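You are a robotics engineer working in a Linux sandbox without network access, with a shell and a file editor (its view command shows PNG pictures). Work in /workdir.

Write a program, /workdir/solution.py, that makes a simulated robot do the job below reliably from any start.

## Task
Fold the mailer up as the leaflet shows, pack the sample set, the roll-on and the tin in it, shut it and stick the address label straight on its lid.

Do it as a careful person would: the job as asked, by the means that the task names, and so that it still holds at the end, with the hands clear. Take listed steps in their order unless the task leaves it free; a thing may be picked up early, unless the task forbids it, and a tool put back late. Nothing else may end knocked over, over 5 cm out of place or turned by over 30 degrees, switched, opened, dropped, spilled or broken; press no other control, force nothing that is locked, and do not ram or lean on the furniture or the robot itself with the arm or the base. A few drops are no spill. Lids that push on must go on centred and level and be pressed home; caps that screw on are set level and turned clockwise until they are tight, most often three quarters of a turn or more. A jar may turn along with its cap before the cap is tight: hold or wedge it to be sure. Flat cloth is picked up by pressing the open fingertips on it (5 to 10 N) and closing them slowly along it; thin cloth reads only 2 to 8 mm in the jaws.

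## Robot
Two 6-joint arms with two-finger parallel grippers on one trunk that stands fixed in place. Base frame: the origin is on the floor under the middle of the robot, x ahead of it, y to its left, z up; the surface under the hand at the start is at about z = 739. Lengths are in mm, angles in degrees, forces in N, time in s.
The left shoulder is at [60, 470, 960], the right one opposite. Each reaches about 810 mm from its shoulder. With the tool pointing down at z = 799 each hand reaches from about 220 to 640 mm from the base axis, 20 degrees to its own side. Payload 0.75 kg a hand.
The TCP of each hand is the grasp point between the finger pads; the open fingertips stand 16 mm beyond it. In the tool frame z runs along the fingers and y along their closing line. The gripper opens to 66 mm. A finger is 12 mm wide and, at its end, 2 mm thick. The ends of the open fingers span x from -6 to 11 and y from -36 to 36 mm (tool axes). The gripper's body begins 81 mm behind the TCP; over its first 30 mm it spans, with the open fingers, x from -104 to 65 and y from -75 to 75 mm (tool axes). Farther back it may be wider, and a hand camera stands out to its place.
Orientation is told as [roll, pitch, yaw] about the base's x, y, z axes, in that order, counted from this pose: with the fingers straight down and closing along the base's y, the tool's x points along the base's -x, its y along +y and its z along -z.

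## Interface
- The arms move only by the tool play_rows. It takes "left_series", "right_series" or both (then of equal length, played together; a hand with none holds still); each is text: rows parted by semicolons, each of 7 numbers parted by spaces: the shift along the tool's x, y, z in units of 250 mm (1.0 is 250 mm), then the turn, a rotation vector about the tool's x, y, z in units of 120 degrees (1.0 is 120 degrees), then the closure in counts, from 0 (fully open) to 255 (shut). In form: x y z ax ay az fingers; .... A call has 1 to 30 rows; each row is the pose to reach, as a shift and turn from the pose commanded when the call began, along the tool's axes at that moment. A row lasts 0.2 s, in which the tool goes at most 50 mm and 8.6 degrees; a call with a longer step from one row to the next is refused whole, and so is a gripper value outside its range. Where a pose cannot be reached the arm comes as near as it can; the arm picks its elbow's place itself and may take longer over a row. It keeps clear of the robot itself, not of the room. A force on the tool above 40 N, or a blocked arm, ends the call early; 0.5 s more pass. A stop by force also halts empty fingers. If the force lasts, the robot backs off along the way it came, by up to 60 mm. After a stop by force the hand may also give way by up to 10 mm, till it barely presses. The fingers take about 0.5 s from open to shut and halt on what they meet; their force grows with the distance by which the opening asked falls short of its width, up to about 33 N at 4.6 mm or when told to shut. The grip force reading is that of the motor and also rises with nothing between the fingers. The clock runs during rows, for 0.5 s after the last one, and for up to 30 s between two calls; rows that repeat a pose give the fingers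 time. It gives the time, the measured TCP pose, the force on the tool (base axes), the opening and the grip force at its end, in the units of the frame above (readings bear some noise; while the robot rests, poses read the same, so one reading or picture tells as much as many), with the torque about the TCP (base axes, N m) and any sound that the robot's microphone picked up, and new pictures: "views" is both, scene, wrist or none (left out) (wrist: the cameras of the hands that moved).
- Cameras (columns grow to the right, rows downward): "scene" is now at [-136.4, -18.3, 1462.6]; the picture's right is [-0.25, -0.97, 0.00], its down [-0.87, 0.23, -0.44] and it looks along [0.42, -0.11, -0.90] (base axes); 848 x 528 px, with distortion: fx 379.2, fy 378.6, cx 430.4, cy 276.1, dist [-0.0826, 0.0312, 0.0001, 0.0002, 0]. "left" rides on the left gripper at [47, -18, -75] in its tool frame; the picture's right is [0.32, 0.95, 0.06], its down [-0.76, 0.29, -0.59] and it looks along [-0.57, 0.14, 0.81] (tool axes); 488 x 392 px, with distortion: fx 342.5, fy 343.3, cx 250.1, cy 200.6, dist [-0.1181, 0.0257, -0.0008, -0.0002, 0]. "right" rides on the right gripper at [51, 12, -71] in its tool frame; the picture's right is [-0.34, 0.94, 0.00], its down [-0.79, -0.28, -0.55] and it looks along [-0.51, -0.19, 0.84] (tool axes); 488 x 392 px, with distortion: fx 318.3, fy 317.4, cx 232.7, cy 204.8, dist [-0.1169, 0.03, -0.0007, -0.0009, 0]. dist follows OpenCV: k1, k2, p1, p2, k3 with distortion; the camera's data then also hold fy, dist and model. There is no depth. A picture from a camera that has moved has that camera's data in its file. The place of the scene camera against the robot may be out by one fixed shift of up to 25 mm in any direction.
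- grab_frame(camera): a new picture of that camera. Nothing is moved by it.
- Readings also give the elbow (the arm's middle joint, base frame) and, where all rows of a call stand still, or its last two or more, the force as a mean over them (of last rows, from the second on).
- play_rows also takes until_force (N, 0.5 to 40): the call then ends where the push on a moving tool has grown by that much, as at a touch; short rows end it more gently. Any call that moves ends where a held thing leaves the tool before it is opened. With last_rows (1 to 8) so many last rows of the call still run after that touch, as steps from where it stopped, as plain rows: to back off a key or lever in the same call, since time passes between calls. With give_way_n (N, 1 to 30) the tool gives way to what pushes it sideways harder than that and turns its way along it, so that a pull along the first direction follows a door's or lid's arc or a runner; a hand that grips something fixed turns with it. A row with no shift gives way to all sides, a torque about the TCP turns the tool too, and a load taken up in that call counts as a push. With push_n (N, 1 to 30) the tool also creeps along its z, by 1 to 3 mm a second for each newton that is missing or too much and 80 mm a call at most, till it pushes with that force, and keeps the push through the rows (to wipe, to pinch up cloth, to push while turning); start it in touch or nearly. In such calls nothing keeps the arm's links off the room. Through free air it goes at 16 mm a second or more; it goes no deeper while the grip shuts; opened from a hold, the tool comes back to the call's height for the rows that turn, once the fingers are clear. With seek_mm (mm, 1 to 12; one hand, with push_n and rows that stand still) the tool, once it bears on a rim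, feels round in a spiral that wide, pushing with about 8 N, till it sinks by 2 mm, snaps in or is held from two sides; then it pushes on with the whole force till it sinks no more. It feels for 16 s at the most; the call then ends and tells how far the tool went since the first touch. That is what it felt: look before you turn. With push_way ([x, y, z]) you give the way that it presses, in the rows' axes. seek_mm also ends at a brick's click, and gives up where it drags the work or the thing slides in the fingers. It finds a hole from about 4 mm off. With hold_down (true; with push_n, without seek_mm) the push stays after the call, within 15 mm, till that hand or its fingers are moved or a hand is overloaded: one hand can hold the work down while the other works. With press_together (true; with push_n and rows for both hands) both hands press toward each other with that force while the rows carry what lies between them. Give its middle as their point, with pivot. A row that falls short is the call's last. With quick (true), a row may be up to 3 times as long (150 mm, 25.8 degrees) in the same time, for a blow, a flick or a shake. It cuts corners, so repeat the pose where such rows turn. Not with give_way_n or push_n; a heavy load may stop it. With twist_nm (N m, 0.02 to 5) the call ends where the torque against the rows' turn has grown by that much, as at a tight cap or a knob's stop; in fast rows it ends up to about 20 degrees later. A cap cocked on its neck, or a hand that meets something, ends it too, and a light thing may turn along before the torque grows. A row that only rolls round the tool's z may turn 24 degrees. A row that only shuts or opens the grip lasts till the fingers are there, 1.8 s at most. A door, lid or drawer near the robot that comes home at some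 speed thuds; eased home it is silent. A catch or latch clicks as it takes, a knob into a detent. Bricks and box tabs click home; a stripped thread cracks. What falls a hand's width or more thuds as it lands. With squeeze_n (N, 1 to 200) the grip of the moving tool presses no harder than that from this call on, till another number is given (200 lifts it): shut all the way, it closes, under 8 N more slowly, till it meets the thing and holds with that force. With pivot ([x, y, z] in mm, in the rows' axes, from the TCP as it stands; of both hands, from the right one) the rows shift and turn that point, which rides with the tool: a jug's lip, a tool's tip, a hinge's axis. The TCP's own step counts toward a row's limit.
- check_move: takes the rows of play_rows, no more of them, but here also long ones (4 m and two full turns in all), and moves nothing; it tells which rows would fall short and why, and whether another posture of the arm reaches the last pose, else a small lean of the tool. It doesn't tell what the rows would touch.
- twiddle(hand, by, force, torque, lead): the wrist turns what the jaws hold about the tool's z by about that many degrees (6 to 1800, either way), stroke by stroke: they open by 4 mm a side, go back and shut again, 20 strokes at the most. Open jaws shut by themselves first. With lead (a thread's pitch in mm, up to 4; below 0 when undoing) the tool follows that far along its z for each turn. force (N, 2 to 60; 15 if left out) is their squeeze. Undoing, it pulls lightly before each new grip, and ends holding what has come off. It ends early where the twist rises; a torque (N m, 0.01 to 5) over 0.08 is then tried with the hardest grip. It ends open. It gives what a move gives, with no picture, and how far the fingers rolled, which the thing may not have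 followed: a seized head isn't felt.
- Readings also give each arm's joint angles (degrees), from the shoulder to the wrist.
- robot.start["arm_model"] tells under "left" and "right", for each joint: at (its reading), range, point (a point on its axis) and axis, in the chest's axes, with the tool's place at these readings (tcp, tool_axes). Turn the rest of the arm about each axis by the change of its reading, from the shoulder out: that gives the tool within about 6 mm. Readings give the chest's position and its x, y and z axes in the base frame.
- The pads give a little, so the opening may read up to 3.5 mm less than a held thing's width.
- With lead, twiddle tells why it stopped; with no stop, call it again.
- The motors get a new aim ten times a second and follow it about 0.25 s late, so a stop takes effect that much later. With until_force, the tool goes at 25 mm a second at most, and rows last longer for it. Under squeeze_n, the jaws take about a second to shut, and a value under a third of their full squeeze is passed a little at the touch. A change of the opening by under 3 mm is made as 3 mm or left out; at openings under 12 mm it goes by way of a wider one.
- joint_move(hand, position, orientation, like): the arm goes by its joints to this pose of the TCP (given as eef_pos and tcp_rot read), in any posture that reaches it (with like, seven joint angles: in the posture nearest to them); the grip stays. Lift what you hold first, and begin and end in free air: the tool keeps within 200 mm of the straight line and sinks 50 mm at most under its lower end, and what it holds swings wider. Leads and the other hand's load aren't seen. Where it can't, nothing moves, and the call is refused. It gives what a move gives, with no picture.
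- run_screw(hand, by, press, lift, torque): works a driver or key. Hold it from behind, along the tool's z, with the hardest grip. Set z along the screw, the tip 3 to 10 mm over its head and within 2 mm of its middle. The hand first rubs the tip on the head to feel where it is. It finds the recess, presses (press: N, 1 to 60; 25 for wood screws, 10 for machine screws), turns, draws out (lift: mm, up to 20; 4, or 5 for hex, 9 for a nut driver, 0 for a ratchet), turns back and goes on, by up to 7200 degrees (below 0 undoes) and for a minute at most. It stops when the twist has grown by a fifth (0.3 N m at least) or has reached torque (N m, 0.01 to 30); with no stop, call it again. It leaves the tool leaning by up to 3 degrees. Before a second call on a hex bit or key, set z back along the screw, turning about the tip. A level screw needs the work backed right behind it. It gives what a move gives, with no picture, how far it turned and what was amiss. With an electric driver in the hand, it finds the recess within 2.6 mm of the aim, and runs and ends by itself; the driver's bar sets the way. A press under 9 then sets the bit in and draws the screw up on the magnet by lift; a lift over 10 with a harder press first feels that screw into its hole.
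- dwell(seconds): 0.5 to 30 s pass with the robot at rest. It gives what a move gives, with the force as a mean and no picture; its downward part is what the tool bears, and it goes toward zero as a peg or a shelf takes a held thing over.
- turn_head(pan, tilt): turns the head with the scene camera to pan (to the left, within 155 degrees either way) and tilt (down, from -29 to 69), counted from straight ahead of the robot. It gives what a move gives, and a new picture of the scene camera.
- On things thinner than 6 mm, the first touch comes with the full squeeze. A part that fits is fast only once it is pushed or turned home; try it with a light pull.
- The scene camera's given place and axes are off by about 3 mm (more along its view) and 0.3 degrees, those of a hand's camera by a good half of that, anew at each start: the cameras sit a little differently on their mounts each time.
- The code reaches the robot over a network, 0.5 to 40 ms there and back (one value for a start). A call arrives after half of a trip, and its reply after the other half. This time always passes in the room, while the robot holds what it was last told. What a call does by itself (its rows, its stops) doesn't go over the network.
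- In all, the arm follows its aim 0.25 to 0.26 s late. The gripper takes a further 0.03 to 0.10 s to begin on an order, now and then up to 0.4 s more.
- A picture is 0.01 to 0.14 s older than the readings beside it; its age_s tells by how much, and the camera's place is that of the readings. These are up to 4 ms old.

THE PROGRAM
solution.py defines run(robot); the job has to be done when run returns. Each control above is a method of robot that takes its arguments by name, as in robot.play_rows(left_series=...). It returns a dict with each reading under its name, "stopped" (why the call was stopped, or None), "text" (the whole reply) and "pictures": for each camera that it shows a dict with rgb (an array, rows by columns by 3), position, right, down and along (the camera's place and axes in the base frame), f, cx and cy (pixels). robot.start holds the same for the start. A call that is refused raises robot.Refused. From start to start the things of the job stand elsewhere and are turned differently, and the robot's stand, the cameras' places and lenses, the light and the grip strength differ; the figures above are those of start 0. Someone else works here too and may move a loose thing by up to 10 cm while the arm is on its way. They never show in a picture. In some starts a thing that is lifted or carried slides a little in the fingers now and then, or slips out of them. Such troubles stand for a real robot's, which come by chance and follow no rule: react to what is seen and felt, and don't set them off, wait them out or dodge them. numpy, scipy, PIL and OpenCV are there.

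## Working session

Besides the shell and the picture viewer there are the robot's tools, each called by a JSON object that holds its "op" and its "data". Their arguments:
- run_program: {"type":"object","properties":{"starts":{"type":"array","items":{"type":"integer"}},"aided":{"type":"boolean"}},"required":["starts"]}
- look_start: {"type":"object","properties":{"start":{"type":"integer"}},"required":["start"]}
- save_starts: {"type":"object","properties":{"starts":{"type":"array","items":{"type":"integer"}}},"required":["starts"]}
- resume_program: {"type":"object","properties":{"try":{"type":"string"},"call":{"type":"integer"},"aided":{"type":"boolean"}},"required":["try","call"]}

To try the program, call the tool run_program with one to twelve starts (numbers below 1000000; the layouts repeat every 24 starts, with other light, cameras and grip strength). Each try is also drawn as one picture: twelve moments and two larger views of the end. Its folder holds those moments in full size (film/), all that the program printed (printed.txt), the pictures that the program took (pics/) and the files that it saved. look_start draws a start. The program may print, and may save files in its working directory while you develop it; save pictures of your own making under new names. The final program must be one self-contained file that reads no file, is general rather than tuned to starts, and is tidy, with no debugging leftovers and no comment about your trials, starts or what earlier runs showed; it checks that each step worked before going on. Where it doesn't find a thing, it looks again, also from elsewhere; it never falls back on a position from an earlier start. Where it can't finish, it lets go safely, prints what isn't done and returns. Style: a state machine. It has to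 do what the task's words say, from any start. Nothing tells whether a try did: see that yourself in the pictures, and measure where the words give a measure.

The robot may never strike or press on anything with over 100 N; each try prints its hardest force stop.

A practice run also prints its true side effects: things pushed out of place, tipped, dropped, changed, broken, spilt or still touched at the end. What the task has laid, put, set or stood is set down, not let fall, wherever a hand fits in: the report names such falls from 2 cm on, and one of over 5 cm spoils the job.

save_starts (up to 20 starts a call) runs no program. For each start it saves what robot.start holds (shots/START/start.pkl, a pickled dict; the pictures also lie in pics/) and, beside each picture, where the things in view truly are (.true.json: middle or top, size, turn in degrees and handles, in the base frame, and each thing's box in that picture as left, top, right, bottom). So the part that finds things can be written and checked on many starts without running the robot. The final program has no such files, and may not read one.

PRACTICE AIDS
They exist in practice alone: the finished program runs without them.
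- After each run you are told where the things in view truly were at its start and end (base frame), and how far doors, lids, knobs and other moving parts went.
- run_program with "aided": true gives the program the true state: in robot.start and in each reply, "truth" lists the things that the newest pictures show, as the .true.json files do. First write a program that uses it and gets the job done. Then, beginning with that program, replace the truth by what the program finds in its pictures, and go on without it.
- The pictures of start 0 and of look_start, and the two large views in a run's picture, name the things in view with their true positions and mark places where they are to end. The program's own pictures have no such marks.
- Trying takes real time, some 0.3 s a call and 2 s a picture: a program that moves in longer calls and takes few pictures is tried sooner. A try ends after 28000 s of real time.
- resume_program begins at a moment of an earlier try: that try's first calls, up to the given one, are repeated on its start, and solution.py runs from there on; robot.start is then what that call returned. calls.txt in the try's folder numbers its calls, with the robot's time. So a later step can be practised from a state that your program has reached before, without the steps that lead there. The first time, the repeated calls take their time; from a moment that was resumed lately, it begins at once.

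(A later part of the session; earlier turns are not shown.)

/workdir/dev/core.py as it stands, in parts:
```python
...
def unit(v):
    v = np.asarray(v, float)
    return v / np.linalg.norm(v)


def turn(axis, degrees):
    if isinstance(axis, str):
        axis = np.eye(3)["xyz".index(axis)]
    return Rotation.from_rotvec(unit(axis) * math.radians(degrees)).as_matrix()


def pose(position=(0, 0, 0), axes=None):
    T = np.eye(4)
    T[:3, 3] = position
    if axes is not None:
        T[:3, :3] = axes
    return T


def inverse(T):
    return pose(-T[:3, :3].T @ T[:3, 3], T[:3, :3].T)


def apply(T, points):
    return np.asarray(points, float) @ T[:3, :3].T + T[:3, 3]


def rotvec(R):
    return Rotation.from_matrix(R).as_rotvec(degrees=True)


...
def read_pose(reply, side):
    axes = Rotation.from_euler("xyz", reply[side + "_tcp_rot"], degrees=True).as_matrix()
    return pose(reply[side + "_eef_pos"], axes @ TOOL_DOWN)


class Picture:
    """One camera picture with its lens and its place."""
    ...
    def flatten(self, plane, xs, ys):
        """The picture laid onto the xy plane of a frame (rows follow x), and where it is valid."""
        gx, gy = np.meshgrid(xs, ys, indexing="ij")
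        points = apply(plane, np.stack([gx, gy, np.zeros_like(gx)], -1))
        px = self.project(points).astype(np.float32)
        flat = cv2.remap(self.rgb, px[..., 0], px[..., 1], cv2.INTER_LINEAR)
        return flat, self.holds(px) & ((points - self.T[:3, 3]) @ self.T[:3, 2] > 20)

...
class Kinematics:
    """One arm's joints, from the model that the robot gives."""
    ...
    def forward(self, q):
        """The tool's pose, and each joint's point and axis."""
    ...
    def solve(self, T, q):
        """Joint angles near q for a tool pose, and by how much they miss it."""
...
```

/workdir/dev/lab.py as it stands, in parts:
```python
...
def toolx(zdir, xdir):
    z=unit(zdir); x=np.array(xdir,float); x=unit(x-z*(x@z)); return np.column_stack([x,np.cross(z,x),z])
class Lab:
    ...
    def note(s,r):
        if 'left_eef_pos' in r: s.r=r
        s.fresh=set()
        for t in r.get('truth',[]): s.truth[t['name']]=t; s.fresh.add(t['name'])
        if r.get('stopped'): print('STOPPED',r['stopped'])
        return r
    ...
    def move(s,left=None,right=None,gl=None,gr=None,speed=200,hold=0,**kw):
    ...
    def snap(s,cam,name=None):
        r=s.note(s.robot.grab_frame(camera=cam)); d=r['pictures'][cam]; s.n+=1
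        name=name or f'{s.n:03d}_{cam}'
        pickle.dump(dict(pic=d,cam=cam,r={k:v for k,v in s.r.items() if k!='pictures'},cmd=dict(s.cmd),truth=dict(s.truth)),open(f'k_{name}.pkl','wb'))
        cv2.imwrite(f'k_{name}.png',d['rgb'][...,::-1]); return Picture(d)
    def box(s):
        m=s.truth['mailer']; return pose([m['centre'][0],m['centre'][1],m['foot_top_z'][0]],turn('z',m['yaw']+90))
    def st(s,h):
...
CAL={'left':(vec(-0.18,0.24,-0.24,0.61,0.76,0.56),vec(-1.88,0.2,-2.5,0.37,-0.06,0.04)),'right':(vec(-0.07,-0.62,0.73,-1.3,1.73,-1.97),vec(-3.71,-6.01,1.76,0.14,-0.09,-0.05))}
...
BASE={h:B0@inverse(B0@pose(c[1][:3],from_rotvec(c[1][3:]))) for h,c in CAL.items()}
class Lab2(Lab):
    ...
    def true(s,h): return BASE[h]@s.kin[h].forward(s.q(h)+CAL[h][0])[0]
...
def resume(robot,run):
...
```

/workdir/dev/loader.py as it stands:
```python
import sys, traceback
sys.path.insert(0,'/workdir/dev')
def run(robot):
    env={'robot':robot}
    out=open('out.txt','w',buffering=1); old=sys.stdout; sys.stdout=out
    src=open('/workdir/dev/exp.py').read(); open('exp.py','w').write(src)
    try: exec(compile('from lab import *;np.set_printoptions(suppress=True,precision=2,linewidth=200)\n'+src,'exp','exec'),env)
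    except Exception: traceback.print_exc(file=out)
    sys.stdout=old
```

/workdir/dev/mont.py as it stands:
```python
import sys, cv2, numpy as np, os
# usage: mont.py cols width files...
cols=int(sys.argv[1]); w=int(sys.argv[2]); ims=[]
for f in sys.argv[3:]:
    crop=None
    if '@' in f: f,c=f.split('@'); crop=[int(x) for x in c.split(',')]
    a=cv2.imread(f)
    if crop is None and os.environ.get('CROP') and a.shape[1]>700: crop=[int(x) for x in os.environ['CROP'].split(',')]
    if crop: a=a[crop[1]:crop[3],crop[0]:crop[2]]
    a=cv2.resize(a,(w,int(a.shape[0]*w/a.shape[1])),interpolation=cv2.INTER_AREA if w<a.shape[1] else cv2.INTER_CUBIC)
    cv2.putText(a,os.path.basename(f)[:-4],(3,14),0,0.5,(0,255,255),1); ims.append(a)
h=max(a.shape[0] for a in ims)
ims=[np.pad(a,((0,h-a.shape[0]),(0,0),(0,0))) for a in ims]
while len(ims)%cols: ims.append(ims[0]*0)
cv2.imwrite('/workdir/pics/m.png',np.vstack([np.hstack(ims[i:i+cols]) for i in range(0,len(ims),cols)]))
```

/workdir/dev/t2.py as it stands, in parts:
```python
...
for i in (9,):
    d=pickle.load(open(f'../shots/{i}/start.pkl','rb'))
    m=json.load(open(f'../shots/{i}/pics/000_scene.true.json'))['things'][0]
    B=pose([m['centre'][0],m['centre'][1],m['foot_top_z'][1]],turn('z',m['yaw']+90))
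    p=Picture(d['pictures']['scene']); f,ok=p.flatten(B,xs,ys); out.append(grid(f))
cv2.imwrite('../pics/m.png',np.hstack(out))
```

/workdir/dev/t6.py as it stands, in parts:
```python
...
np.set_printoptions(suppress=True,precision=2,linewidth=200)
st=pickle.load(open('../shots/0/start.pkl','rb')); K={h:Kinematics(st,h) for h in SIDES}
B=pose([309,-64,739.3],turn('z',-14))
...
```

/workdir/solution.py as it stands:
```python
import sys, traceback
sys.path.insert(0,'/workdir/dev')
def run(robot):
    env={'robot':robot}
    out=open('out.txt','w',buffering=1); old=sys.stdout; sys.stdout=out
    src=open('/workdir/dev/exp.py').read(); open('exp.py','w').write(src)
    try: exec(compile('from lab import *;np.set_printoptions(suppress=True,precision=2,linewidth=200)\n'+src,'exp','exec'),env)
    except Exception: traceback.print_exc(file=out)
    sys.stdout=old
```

{"op": "run_program", "data": {"starts": [0], "aided": true}}

```text
start 0: the program ran to its end; ended at 115 s after 76 calls; force stops 0; side effects: none; picture: runs/009_start0/film.png
truly, at the start (base frame, mm): mailer middle [309.0, -64.0, 741.0], turned -104.0 degrees; sample set middle [464.0, 198.0, 747.0], turned 57.0 degrees; mailer inside top [313.0, -65.0, 742.0], turned -104.0 degrees; roll-on middle [317.0, 266.0, 748.0], turned -45.0 degrees; tin middle [563.0, 298.0, 747.0], turned 45.0 degrees; address label middle [395.0, -345.0, 815.0], turned -109.0 degrees; mailer left inner wall middle [359.0, 141.0, 741.0], turned to 0.0 degrees (shut 90.0, open 0.0); mailer left wall top middle [350.0, 104.0, 741.0], turned to 0.0 degrees (shut 90.0, open 0.0); mailer back wall middle [401.0, -86.0, 741.0], turned to -0.0 degrees (shut 90.0, open 0.0); mailer right back ear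 middle [370.0, -204.0, 741.0], turned to 0.0 degrees (shut 90.0, open 0.0); mailer right outer wall middle [277.0, -194.0, 741.0], turned to -0.0 degrees (shut 90.0, open 0.0); mailer left outer wall middle [341.0, 66.0, 741.0], turned to -0.0 degrees (shut 90.0, open 0.0); mailer right wall top middle [268.0, -232.0, 741.0], turned to 0.0 degrees (shut 90.0, open 0.0); mailer front wall middle [217.0, -41.0, 741.0], turned to 0.0 degrees (shut 90.0, open 0.0); mailer lid middle [491.0, -108.0, 741.0], turned to -0.0 degrees (shut 90.0, open 0.0); mailer left back ear middle [428.0, 32.0, 741.0], turned to 0.0 degrees (shut 90.0, open 0.0)
truly, at the end (base frame, mm): mailer middle [312.0, -70.0, 741.0], turned -108.0 degrees; sample set middle [464.0, 198.0, 747.0], turned 57.0 degrees; mailer inside top [316.0, -71.0, 742.0], turned -108.0 degrees; roll-on middle [317.0, 266.0, 748.0], turned -45.0 degrees; tin middle [563.0, 298.0, 747.0], turned 45.0 degrees; address label middle [395.0, -345.0, 815.0], turned -109.0 degrees; mailer left wall top middle [351.0, 51.0, 810.0], turned to 5.7 degrees (shut 90.0, open 0.0); mailer left outer wall middle [346.0, 37.0, 774.0], turned to 67.4 degrees (shut 90.0, open 0.0); mailer right outer wall middle [272.0, -197.0, 741.0], turned to 0.0 degrees (shut 90.0, open 0.0); mailer left front ear middle [260.0, 74.0, 741.0], turned to 0.0 degrees (shut 90.0, open 0.0); mailer right back ear middle [364.0, -214.0, 741.0], turned to 0.0 degrees (shut 90.0, open 0.0); mailer left inner wall middle [349.0, 45.0, 847.0], turned to 28.4 degrees (shut 90.0, open 0.0); mailer back wall middle [403.0, -98.0, 741.0], turned to 0.0 degrees (shut 90.0, open 0.0); mailer right wall top middle [260.0, -234.0, 741.0], turned to -0.0 degrees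 (shut 90.0, open 0.0); mailer left back ear middle [438.0, 18.0, 741.0], turned to 0.0 degrees (shut 90.0, open 0.0); mailer right front ear middle [187.0, -157.0, 741.0], turned to 0.0 degrees (shut 90.0, open 0.0)
truly, parts that move: mailer left inner wall turns from 90 (shut) to 0 (open) degrees: 0 at the start, 0 to 54.9 on the way, 28.4 at the end; mailer left wall top turns from 90 (shut) to 0 (open) degrees: 0 at the start, 0 to 18.2 on the way, 5.7 at the end; mailer back wall turns from 90 (shut) to 0 (open) degrees: -0 at the start, -0 to -0 on the way, 0 at the end; mailer right back ear turns from 90 (shut) to 0 (open) degrees: 0 at the start, 0 to 0 on the way, 0 at the end; mailer right outer wall turns from 90 (shut) to 0 (open) degrees: -0 at the start, -0 to -0 on the way, 0 at the end; mailer left outer wall turns from 90 (shut) to 0 (open) degrees: -0 at the start, -0 to 138.5 on the way, 67.4 at the end; mailer right wall top turns from 90 (shut) to 0 (open) degrees: 0 at the start, 0 to 0 on the way, -0 at the end; mailer front wall turns from 90 (shut) to 0 (open) degrees: 0 at the start, 0 to 0 on the way, 0 at the end
```

```bash
cd /workdir; D=$(dev/last); cat $D/out.txt; CROP=250,130,620,370 python3 dev/mont.py 6 260 $(ls $D/k_0*.png)
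```

```text
r tip [ 20.4 -68.7   2.8] err [ 0.4  1.3 -0.6] F [ 3.  4. 15.]
l tip [ -0.9 251.2  -0.1] err [-0.9  0.2  0. ] F [-8.  4. 11.]
l tip [ -0.8 250.8  -0.2] err [-0.8  1.8 -0. ] F [-7.  8.  7.]
l tip [  0.5 248.3   0.1] err [0.5 1.3 0.2] F [-6.  5.  2.]
l tip [  0.7 246.6  -0.2] err [ 0.7  1.6 -0.1] F [-4.  6. 10.]
l tip [  0.8 246.6  -0.2] err [ 0.8  3.6 -0. ] F [-6.  7.  8.]
l tip [  1.2 245.7  -0. ] err [1.2 4.7 0.1] F [-8. 10.  7.]
l tip [ -0.1 245.3   2.9] err [-0.1  4.3 -1.1] F [-1.  6. -4.]
t 23.1 [309.0, -63.0, 741.0] -104.0 0 low:1
l tip [ -0.3 245.1   6.9] err [-0.3  4.1 -1.1] F [ 1.  6. -4.]
t 23.8 [309.0, -63.0, 741.0] -104.0 0 lwt:1 low:2
l tip [  1.3 244.4  14. ] err [ 1.3  3.4 -0. ] F [ 1.  5. -3.]
t 24.5 [310.0, -63.0, 741.0] -104.0 0 liw:3 lwt:3 low:2
l tip [  1.7 243.5  19.5] err [ 1.7  4.5 -0.5] F [ 6. -0. -3.]
t 25.6 [310.0, -63.0, 741.0] -104.0 0 liw:4 lwt:4 low:4
l tip [  1.8 241.6  26.8] err [ 1.8  5.6 -1.2] F [ 4.  2. -2.]
t 26.5 [310.0, -63.0, 741.0] -104.0 0 liw:7 lwt:7 low:4
l tip [  1.8 234.3  41.3] err [ 1.8  6.3 -0.7] F [ 5.  3. -0.]
t 27.9 [310.0, -63.0, 741.0] -104.0 0 liw:15 lwt:15 low:2
l tip [  2.9 223.9  52.3] err [2.9 8.9 0.3] F [-1.  9.  9.]
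t 29.0 [310.0, -64.0, 741.0] -104.0 0 liw:28 lwt:18
l tip [  3.2 205.1  64.9] err [3.2 5.1 4.9] F [-5.  9. 12.]
t 30.3 [310.0, -64.0, 741.0] -104.0 0 liw:55 lwt:10
t 33.1 [310.0, -65.0, 741.0] -105.0 0 liw:23 lwt:3
t 36.6 [310.0, -65.0, 741.0] -105.0 0 liw:23 lwt:3
t 38.4 [310.0, -65.0, 741.0] -105.0 0 liw:23 lwt:3
t 44.9 [311.0, -65.0, 741.0] -105.0 0 liw:50 lwt:13 low:8
60 l tip [ 18.1 143.6  61. ] err [18.1 18.1 11.8] F [-7. 15. 12.]
t 46.5 [315.0, -69.0, 741.0] -108.0 0 liw:29 lwt:5 low:52
t 48.1 [314.0, -69.0, 741.0] -108.0 0 liw:28 lwt:6 low:22
t 51.6 [314.0, -69.0, 741.0] -108.0 0 liw:28 lwt:6 low:22
90 l tip [  1.8 102.   54.9] err [ 1.8  4.  -1.6] F [-5.  5.  2.]
t 54.5 [314.0, -69.0, 741.0] -108.0 0 liw:29 lwt:6 low:85
t 56.3 [314.0, -69.0, 741.0] -108.0 0 liw:29 lwt:6 low:36
t 59.8 [314.0, -69.0, 741.0] -108.0 0 liw:29 lwt:6 low:36
90 l tip [  2.8 101.4  54.5] err [ 2.8  3.4 -2. ] F [-5.  4.  1.]
t 62.8 [314.0, -69.0, 741.0] -108.0 0 liw:29 lwt:6 low:86
t 71.0 [314.0, -69.0, 741.0] -108.0 0 liw:28 lwt:6 low:47
t 74.6 [314.0, -69.0, 741.0] -108.0 0 liw:28 lwt:6 low:47
120 l tip [ 3.5 72.8 49.1] err [ 3.5  2.3 -0. ] F [-4.  5.  3.]
t 78.1 [314.0, -69.0, 741.0] -108.0 0 liw:28 lwt:6 low:117
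t 80.3 [314.0, -69.0, 741.0] -108.0 0 liw:28 lwt:6 low:55
t 83.8 [314.0, -69.0, 741.0] -108.0 0 liw:28 lwt:6 low:55
140 l tip [ 2.1 57.  37.1] err [2.1 1.1 0.2] F [-5.  6.  4.]
t 87.7 [314.0, -69.0, 741.0] -108.0 0 liw:28 lwt:6 low:138
t 90.1 [314.0, -69.0, 741.0] -108.0 0 liw:28 lwt:6 low:68
t 93.6 [314.0, -69.0, 741.0] -108.0 0 liw:28 lwt:6 low:68
t 114.2 [314.0, -69.0, 741.0] -108.0 0 liw:28 lwt:6 low:68
```

View /workdir/pics/m.png

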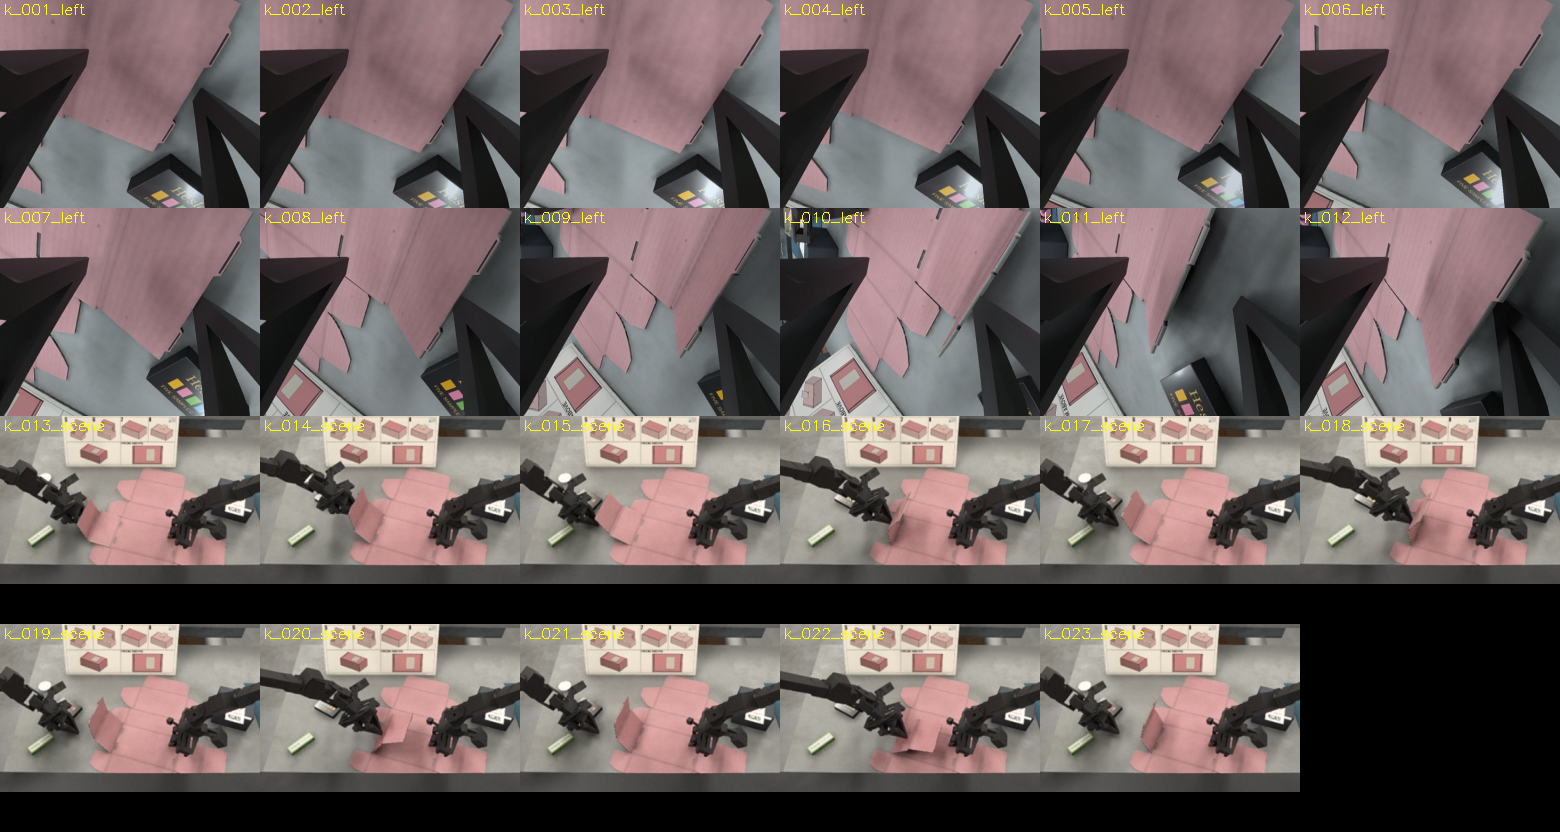

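```bash
cd /workdir; awk '$2>72 && $2<76' runs/009_start0/calls.txt; cat > dev/exp.py <<'E'
L=resume(robot,'009_start0'); L.F['right']=vec(0,0,-15); L.snap('scene')
L.aim={h:L.true(h) for h in SIDES}
B=L.box(); Bv=lambda *a:B[:3,:3]@vec(*a)
def P(u,v,z,R,off=(0,0,16)): return B@pose((u,v,z),R)@pose(-vec(*off))
def crank(a,r): return (98+r*math.cos(math.radians(a)),1.5+r*math.sin(math.radians(a)))
Rl=turn('x',-45)@TOOL_DOWN
for A,hold in ((85,10),(85,30),(85,60),(135,3),(135,10),(135,30)):
    L.go(left=[P(0,*crank(a,55),Rl)@pose() for a in range(25,A+1,10)],speed=120); L.snap('scene'); print(A,hold); L.ang()
    for i in range(max(1,hold//30)): L.note(robot.dwell(seconds=min(30,hold)))
    L.ang()
    L.go(left=[P(0,*crank(a,55),Rl)@pose() for a in range(A-20,20,-20)]+[P(0,160,10,Rl),P(0,200,5,Rl)]); L.snap('scene'); L.ang()
L.by('right',(0,0,100))
E
```

```text
64 74.6 s dwell
```

{"op": "resume_program", "data": {"try": "009_start0", "call": 64, "aided": true}}

```text
start 0: the program ran to its end; ended at 252 s after 33 calls; force stops 0; side effects: none; picture: runs/010_start0/film.png
truly, at the start (base frame, mm): mailer middle [309.0, -64.0, 741.0], turned -104.0 degrees; sample set middle [464.0, 198.0, 747.0], turned 57.0 degrees; mailer inside top [313.0, -65.0, 742.0], turned -104.0 degrees; roll-on middle [317.0, 266.0, 748.0], turned -45.0 degrees; tin middle [563.0, 298.0, 747.0], turned 45.0 degrees; address label middle [395.0, -345.0, 815.0], turned -109.0 degrees; mailer left inner wall middle [359.0, 141.0, 741.0], turned to 0.0 degrees (shut 90.0, open 0.0); mailer left wall top middle [350.0, 104.0, 741.0], turned to 0.0 degrees (shut 90.0, open 0.0); mailer back wall middle [401.0, -86.0, 741.0], turned to -0.0 degrees (shut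 90.0, open 0.0); mailer right back ear middle [370.0, -204.0, 741.0], turned to 0.0 degrees (shut 90.0, open 0.0); mailer right outer wall middle [277.0, -194.0, 741.0], turned to -0.0 degrees (shut 90.0, open 0.0); mailer left outer wall middle [341.0, 66.0, 741.0], turned to -0.0 degrees (shut 90.0, open 0.0); mailer right wall top middle [268.0, -232.0, 741.0], turned to 0.0 degrees (shut 90.0, open 0.0); mailer front wall middle [217.0, -41.0, 741.0], turned to 0.0 degrees (shut 90.0, open 0.0); mailer lid middle [491.0, -108.0, 741.0], turned to -0.0 degrees (shut 90.0, open 0.0); mailer left back ear middle [428.0, 32.0, 741.0], turned to 0.0 degrees (shut 90.0, open 0.0)
truly, at the end (base frame, mm): mailer middle [312.0, -70.0, 741.0], turned -108.0 degrees; sample set middle [464.0, 198.0, 747.0], turned 57.0 degrees; mailer inside top [316.0, -71.0, 742.0], turned -108.0 degrees; roll-on middle [317.0, 266.0, 748.0], turned -45.0 degrees; tin middle [563.0, 298.0, 747.0], turned 45.0 degrees; address label middle [395.0, -345.0, 815.0], turned -109.0 degrees; mailer left outer wall middle [343.0, 29.0, 776.0], turned to 80.7 degrees (shut 90.0, open 0.0); mailer left back ear middle [437.0, 18.0, 741.0], turned to 0.0 degrees (shut 90.0, open 0.0); mailer left front ear middle [260.0, 74.0, 741.0], turned to 0.0 degrees (shut 90.0, open 0.0); mailer right outer wall middle [271.0, -198.0, 741.0], turned to -0.0 degrees (shut 90.0, open 0.0); mailer right back ear middle [364.0, -214.0, 741.0], turned to 0.0 degrees (shut 90.0, open 0.0); mailer left inner wall middle [341.0, 21.0, 849.0], turned to 28.3 degrees (shut 90.0, open 0.0); mailer back wall middle [402.0, -99.0, 741.0], turned to -0.0 degrees (shut 90.0, open 0.0); mailer right wall top middle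 [260.0, -235.0, 741.0], turned to -0.0 degrees (shut 90.0, open 0.0); mailer right front ear middle [186.0, -157.0, 741.0], turned to 0.0 degrees (shut 90.0, open 0.0); mailer front wall middle [222.0, -41.0, 741.0], turned to 0.0 degrees (shut 90.0, open 0.0)
truly, parts that move: mailer left inner wall turns from 90 (shut) to 0 (open) degrees: 0 at the start, 0 to 54.9 on the way, 28.3 at the end; mailer left wall top turns from 90 (shut) to 0 (open) degrees: 0 at the start, 0 to 18.2 on the way, 5.7 at the end; mailer back wall turns from 90 (shut) to 0 (open) degrees: -0 at the start, -0 to -0 on the way, -0 at the end; mailer right back ear turns from 90 (shut) to 0 (open) degrees: 0 at the start, 0 to 0 on the way, 0 at the end; mailer right outer wall turns from 90 (shut) to 0 (open) degrees: -0 at the start, -0 to -0 on the way, -0 at the end; mailer left outer wall turns from 90 (shut) to 0 (open) degrees: -0 at the start, -0 to 136.3 on the way, 80.7 at the end; mailer right wall top turns from 90 (shut) to 0 (open) degrees: 0 at the start, 0 to 0 on the way, -0 at the end; mailer front wall turns from 90 (shut) to 0 (open) degrees: 0 at the start, 0 to 0 on the way, 0 at the end
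```

```bash
cd /workdir; D=$(dev/last); cat $D/out.txt; cd dev; cat > t7.py <<'E'
from lab import *
import json
np.set_printoptions(suppress=True,precision=1,linewidth=200)
xs=np.arange(850,-50,-2.); ys=np.arange(600,-750,-2.); out=[]
for i in (0,2,5,7,9,11):
    d=pickle.load(open(f'../shots/{i}/start.pkl','rb'))
    m=json.load(open(f'../shots/{i}/pics/000_scene.true.json'))['things'][0]
    B=pose([m['centre'][0],m['centre'][1],m['foot_top_z'][1]],turn('z',m['yaw']+90))
    p=Picture(d['pictures']['scene']); p.T[:3,3]+=(7,-8,-14); f,ok=p.flatten(pose((0,0,m['foot_top_z'][0])),xs,ys); f=f[...,::-1].copy()
    for u in range(0,850,200): cv2.line(f,(0,(850-u)//2),(700,(850-u)//2),(255,0,0),1); cv2.putText(f,str(u),(0,(850-u)//2),0,.5,(0,255,255))
    for v in range(-600,600,200): cv2.line(f,((600-v)//2,0),((600-v)//2,500),(255,0,0),1); cv2.putText(f,str(v),((600-v)//2,445),0,.5,(0,255,255))
    out.append(f)
cv2.imwrite('../pics/m.png',cv2.resize(np.vstack([np.hstack(out[:3]),np.hstack(out[3:])]),None,fx=.8,fy=.8,interpolation=cv2.INTER_AREA))
E
python3 t7.py
```

```text
85 10
t 77.5 [314.0, -69.0, 741.0] -108.0 0 lwt:6 liw:28 low:84
t 88.0 [314.0, -69.0, 741.0] -108.0 0 lwt:6 liw:28 low:84
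t 89.9 [314.0, -69.0, 741.0] -108.0 0 lwt:6 liw:28 low:47
85 30
t 92.2 [314.0, -69.0, 741.0] -108.0 0 lwt:6 liw:28 low:84
t 122.8 [314.0, -69.0, 741.0] -108.0 0 lwt:6 liw:28 low:84
t 124.5 [314.0, -69.0, 741.0] -108.0 0 lwt:6 liw:28 low:47
85 60
t 126.9 [314.0, -69.0, 741.0] -108.0 0 lwt:6 liw:28 low:84
t 187.9 [314.0, -69.0, 741.0] -108.0 0 lwt:6 liw:28 low:85
t 189.7 [314.0, -69.0, 741.0] -108.0 0 lwt:6 liw:28 low:47
135 3
t 193.0 [314.0, -68.0, 741.0] -108.0 0 lwt:6 liw:28 low:134
t 196.6 [314.0, -68.0, 741.0] -108.0 0 lwt:6 liw:28 low:134
t 198.7 [314.0, -68.0, 741.0] -108.0 0 lwt:6 low:75
135 10
t 202.1 [314.0, -68.0, 741.0] -108.0 0 lwt:6 liw:28 low:136
t 212.6 [314.0, -68.0, 741.0] -108.0 0 lwt:6 liw:28 low:136
t 214.8 [314.0, -68.0, 741.0] -108.0 0 lwt:6 low:81
135 30
t 218.1 [314.0, -68.0, 741.0] -108.0 0 lwt:6 liw:28 low:135
t 248.7 [314.0, -68.0, 741.0] -108.0 0 lwt:6 liw:28 low:135
t 250.8 [314.0, -68.0, 741.0] -108.0 0 lwt:6 low:81
```

View /workdir/pics/m.png

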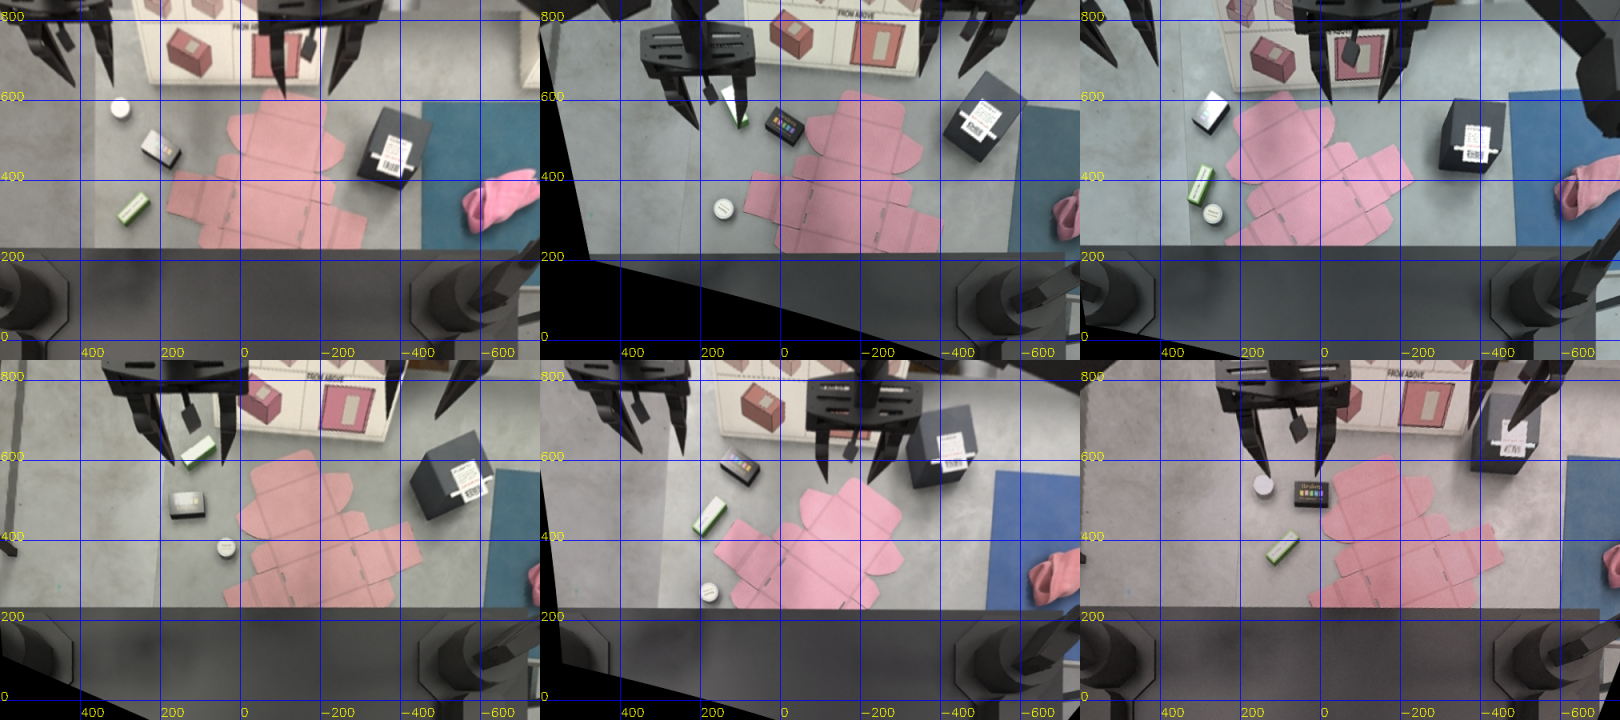

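```bash
cd /workdir
cat > dev/exp.py <<'E'
L=Lab2(robot)
L.note(robot.turn_head(pan=0,tilt=45))
L.jm('right',pose([300,-400,1000],TOOL_DOWN)); L.jm('left',pose([340,300,1050],TOOL_DOWN))
c=vec(200,20,1080); al=unit(c-vec(-105,-8,1475))
for g in (0,255):
  for a in (0,90):
    R=toolx((0.25,-1,0.12),-al)@turn('z',a)
    L.jm('left',pose(c,R)@pose((0,0,70)),like=[60,0,0,110,-120,25,120-a]); L.move(gl=g,hold=3); L.st('left'); L.snap('scene')
L.jm('left',pose([340,200,900],TOOL_DOWN),like=[30,10,0,90,0,80,30])
def chk(h,Ts):
    I=inverse(L.cmd[h]); r=robot.check_move(**{h+'_series':';'.join(' '.join('%.6f'%x for x in np.r_[(I@T)[:3,3]/250,rotvec((I@T)[:3,:3])/120])+' 255' for T in Ts)}); print(r['text'][:330])
chk('left',[pose([x,200,745],TOOL_DOWN) for x in range(300,170,-10)])
chk('left',[pose([x,200,800],TOOL_DOWN) for x in range(300,170,-10)])
chk('left',[pose([150,100,z],TOOL_DOWN) for z in range(900,800,-5)])
L.jm('right',pose([340,-60,900],TOOL_DOWN))
chk('left',[pose([340,y,900],TOOL_DOWN) for y in range(200,50,-10)])
E
```

```text
(no output)
```

{"op": "run_program", "data": {"starts": [0], "aided": true}}

```text
start 0: the program ran to its end; ended at 24 s after 21 calls; force stops 0; side effects: none; picture: runs/011_start0/film.png
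truly, at the start (base frame, mm): mailer middle [309.0, -64.0, 741.0], turned -104.0 degrees; sample set middle [464.0, 198.0, 747.0], turned 57.0 degrees; mailer inside top [313.0, -65.0, 742.0], turned -104.0 degrees; roll-on middle [317.0, 266.0, 748.0], turned -45.0 degrees; tin middle [563.0, 298.0, 747.0], turned 45.0 degrees; address label middle [395.0, -345.0, 815.0], turned -109.0 degrees; mailer left inner wall middle [359.0, 141.0, 741.0], turned to 0.0 degrees (shut 90.0, open 0.0); mailer left wall top middle [350.0, 104.0, 741.0], turned to 0.0 degrees (shut 90.0, open 0.0); mailer back wall middle [401.0, -86.0, 741.0], turned to -0.0 degrees (shut 90.0, open 0.0); mailer right back ear middle [370.0, -204.0, 741.0], turned to 0.0 degrees (shut 90.0, open 0.0); mailer right outer wall middle [277.0, -194.0, 741.0], turned to -0.0 degrees (shut 90.0, open 0.0); mailer left outer wall middle [341.0, 66.0, 741.0], turned to -0.0 degrees (shut 90.0, open 0.0); mailer right wall top middle [268.0, -232.0, 741.0], turned to 0.0 degrees (shut 90.0, open 0.0); mailer front wall middle [217.0, -41.0, 741.0], turned to 0.0 degrees (shut 90.0, open 0.0); mailer lid middle [491.0, -108.0, 741.0], turned to -0.0 degrees (shut 90.0, open 0.0); mailer left back ear middle [428.0, 32.0, 741.0], turned to 0.0 degrees (shut 90.0, open 0.0)
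truly, at the end (base frame, mm): mailer middle [309.0, -64.0, 741.0], turned -104.0 degrees; sample set middle [464.0, 198.0, 747.0], turned 57.0 degrees; mailer inside top [313.0, -65.0, 742.0], turned -104.0 degrees; roll-on middle [317.0, 266.0, 748.0], turned -45.0 degrees; tin middle [563.0, 298.0, 747.0], turned 45.0 degrees; address label middle [395.0, -345.0, 815.0], turned -109.0 degrees; mailer back wall middle [401.0, -86.0, 741.0], turned to -0.0 degrees (shut 90.0, open 0.0); mailer left inner wall middle [359.0, 141.0, 741.0], turned to 0.0 degrees (shut 90.0, open 0.0); mailer left wall top middle [350.0, 104.0, 741.0], turned to 0.0 degrees (shut 90.0, open 0.0); mailer front wall middle [217.0, -41.0, 741.0], turned to 0.0 degrees (shut 90.0, open 0.0); mailer left back ear middle [428.0, 32.0, 741.0], turned to 0.0 degrees (shut 90.0, open 0.0); mailer right back ear middle [370.0, -204.0, 741.0], turned to 0.0 degrees (shut 90.0, open 0.0); mailer left outer wall middle [341.0, 66.0, 741.0], turned to -0.0 degrees (shut 90.0, open 0.0); mailer right outer wall middle [277.0, -194.0, 741.0], turned to -0.0 degrees (shut 90.0, open 0.0); mailer lid middle [491.0, -108.0, 741.0], turned to -0.0 degrees (shut 90.0, open 0.0); mailer left front ear middle [247.0, 76.0, 741.0], turned to -0.0 degrees (shut 90.0, open 0.0)
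truly, parts that move: mailer left inner wall turns from 90 (shut) to 0 (open) degrees: 0 at the start, 0 to 0 on the way, 0 at the end; mailer left wall top turns from 90 (shut) to 0 (open) degrees: 0 at the start, 0 to 0 on the way, 0 at the end; mailer back wall turns from 90 (shut) to 0 (open) degrees: -0 at the start, -0 to -0 on the way, -0 at the end; mailer right back ear turns from 90 (shut) to 0 (open) degrees: 0 at the start, 0 to 0 on the way, 0 at the end; mailer right outer wall turns from 90 (shut) to 0 (open) degrees: -0 at the start, -0 to -0 on the way, -0 at the end; mailer left outer wall turns from 90 (shut) to 0 (open) degrees: -0 at the start, -0 to -0 on the way, -0 at the end; mailer right wall top turns from 90 (shut) to 0 (open) degrees: 0 at the start, 0 to 0 on the way, 0 at the end; mailer front wall turns from 90 (shut) to 0 (open) degrees: 0 at the start, 0 to 0 on the way, 0 at the end
```

```bash
cd /workdir; D=$(dev/last); cat $D/out.txt; cd dev; cat > t8.py <<E
from lab import *
import glob
st=pickle.load(open('../shots/0/start.pkl','rb')); k=Kinematics(st,'left'); out=[]
for i,f in enumerate(sorted(glob.glob('$D/k_*.pkl'))[:3]):
    d=pickle.load(open(f,'rb')); p=Picture(d['pic']); p.T[:3,3]+=(7,-8,-14)
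    T=BASE['left']@k.forward(k.solve(read_pose(d['r'],'left'),np.delete(d['r']['left_joint angles'],2))[0]+CAL['left'][0])[0]
    print(apply(inverse(T),p.T[:3,3]))
    A=pose(axes=np.array([[0,0,1],[1,0,0],[0,1,0.]])) if i%2==0 else pose(axes=np.array([[1,0,0],[0,0,-1],[0,1,0.]]))
    f,_=p.flatten(T@A,np.arange(-120,100,.4),np.arange(-230,30,.4)); f=(255*(f[...,::-1]/255.)**.6).astype(np.uint8).copy()
    for u in range(-120,100,20): cv2.line(f,(0,int((u+120)/.4)),(700,int((u+120)/.4)),(255,0,0),1); cv2.putText(f,str(u),(0,int((u+120)/.4)),0,.45,(0,255,255))
    for v in range(-220,30,20): cv2.line(f,(int((v+230)/.4),0),(int((v+230)/.4),600),(255,0,0),1); cv2.putText(f,str(v),(int((v+230)/.4),545),0,.45,(0,255,255))
    out.append(f)
cv2.imwrite('../pics/m.png',np.hstack(out))
E
python3 t8.py
```

```text
left at [ 219.7  -47.8 1081.9] err [ 2.8 -0.3 -6.2] [0.9 0.1 0.4] F [0.7, -0.7, 2.1] op 66.0 q [71, 9, 119, -6, -44, 147]
left at [ 218.5  -48.  1081. ] err [ 1.6 -0.5 -7.1] [0.9 0.5 0.1] F [-0.2, -0.6, 1.8] op 66.0 q [71, 9, 119, -7, -44, 58]
left at [ 217.8  -48.2 1080.5] err [ 0.9 -0.7 -7.6] [ 1.   0.3 -0. ] F [0.4, -0.2, 1.2] op 0.0 q [71, 9, 119, -7, -44, 148]
left at [ 217.8  -48.3 1080.3] err [ 0.9 -0.8 -7.8] [ 1.1  0.4 -0. ] F [0.8, -1.2, 1.3] op 0.0 q [71, 9, 119, -7, -44, 58]
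left hand would fall short: row 7, 8, 9, 10, 11, 12, 13 (row 7: the arm would meet the robot's body; short by 4.0 mm and 0.0 degrees; no clear posture reaches the last pose from here)
left hand would fall short: row 12, 13 (row 12: the arm would meet the robot's body; short by 8.0 mm and 0.0 degrees; no clear posture reaches the last pose from here)
left hand would fall short: row 11, 12, 13, 14, 15, 16, 17, 18, 19, 20 (row 11: the arm would meet the robot's body; short by 3.0 mm and 0.0 degrees; no clear posture reaches the last pose from here)
every row is in reach
[507.64241158   7.83553718 -85.54758606]
[  10.67971468 -507.7733004   -84.12593998]
[507.79250377   8.06006373 -84.03237732]
```

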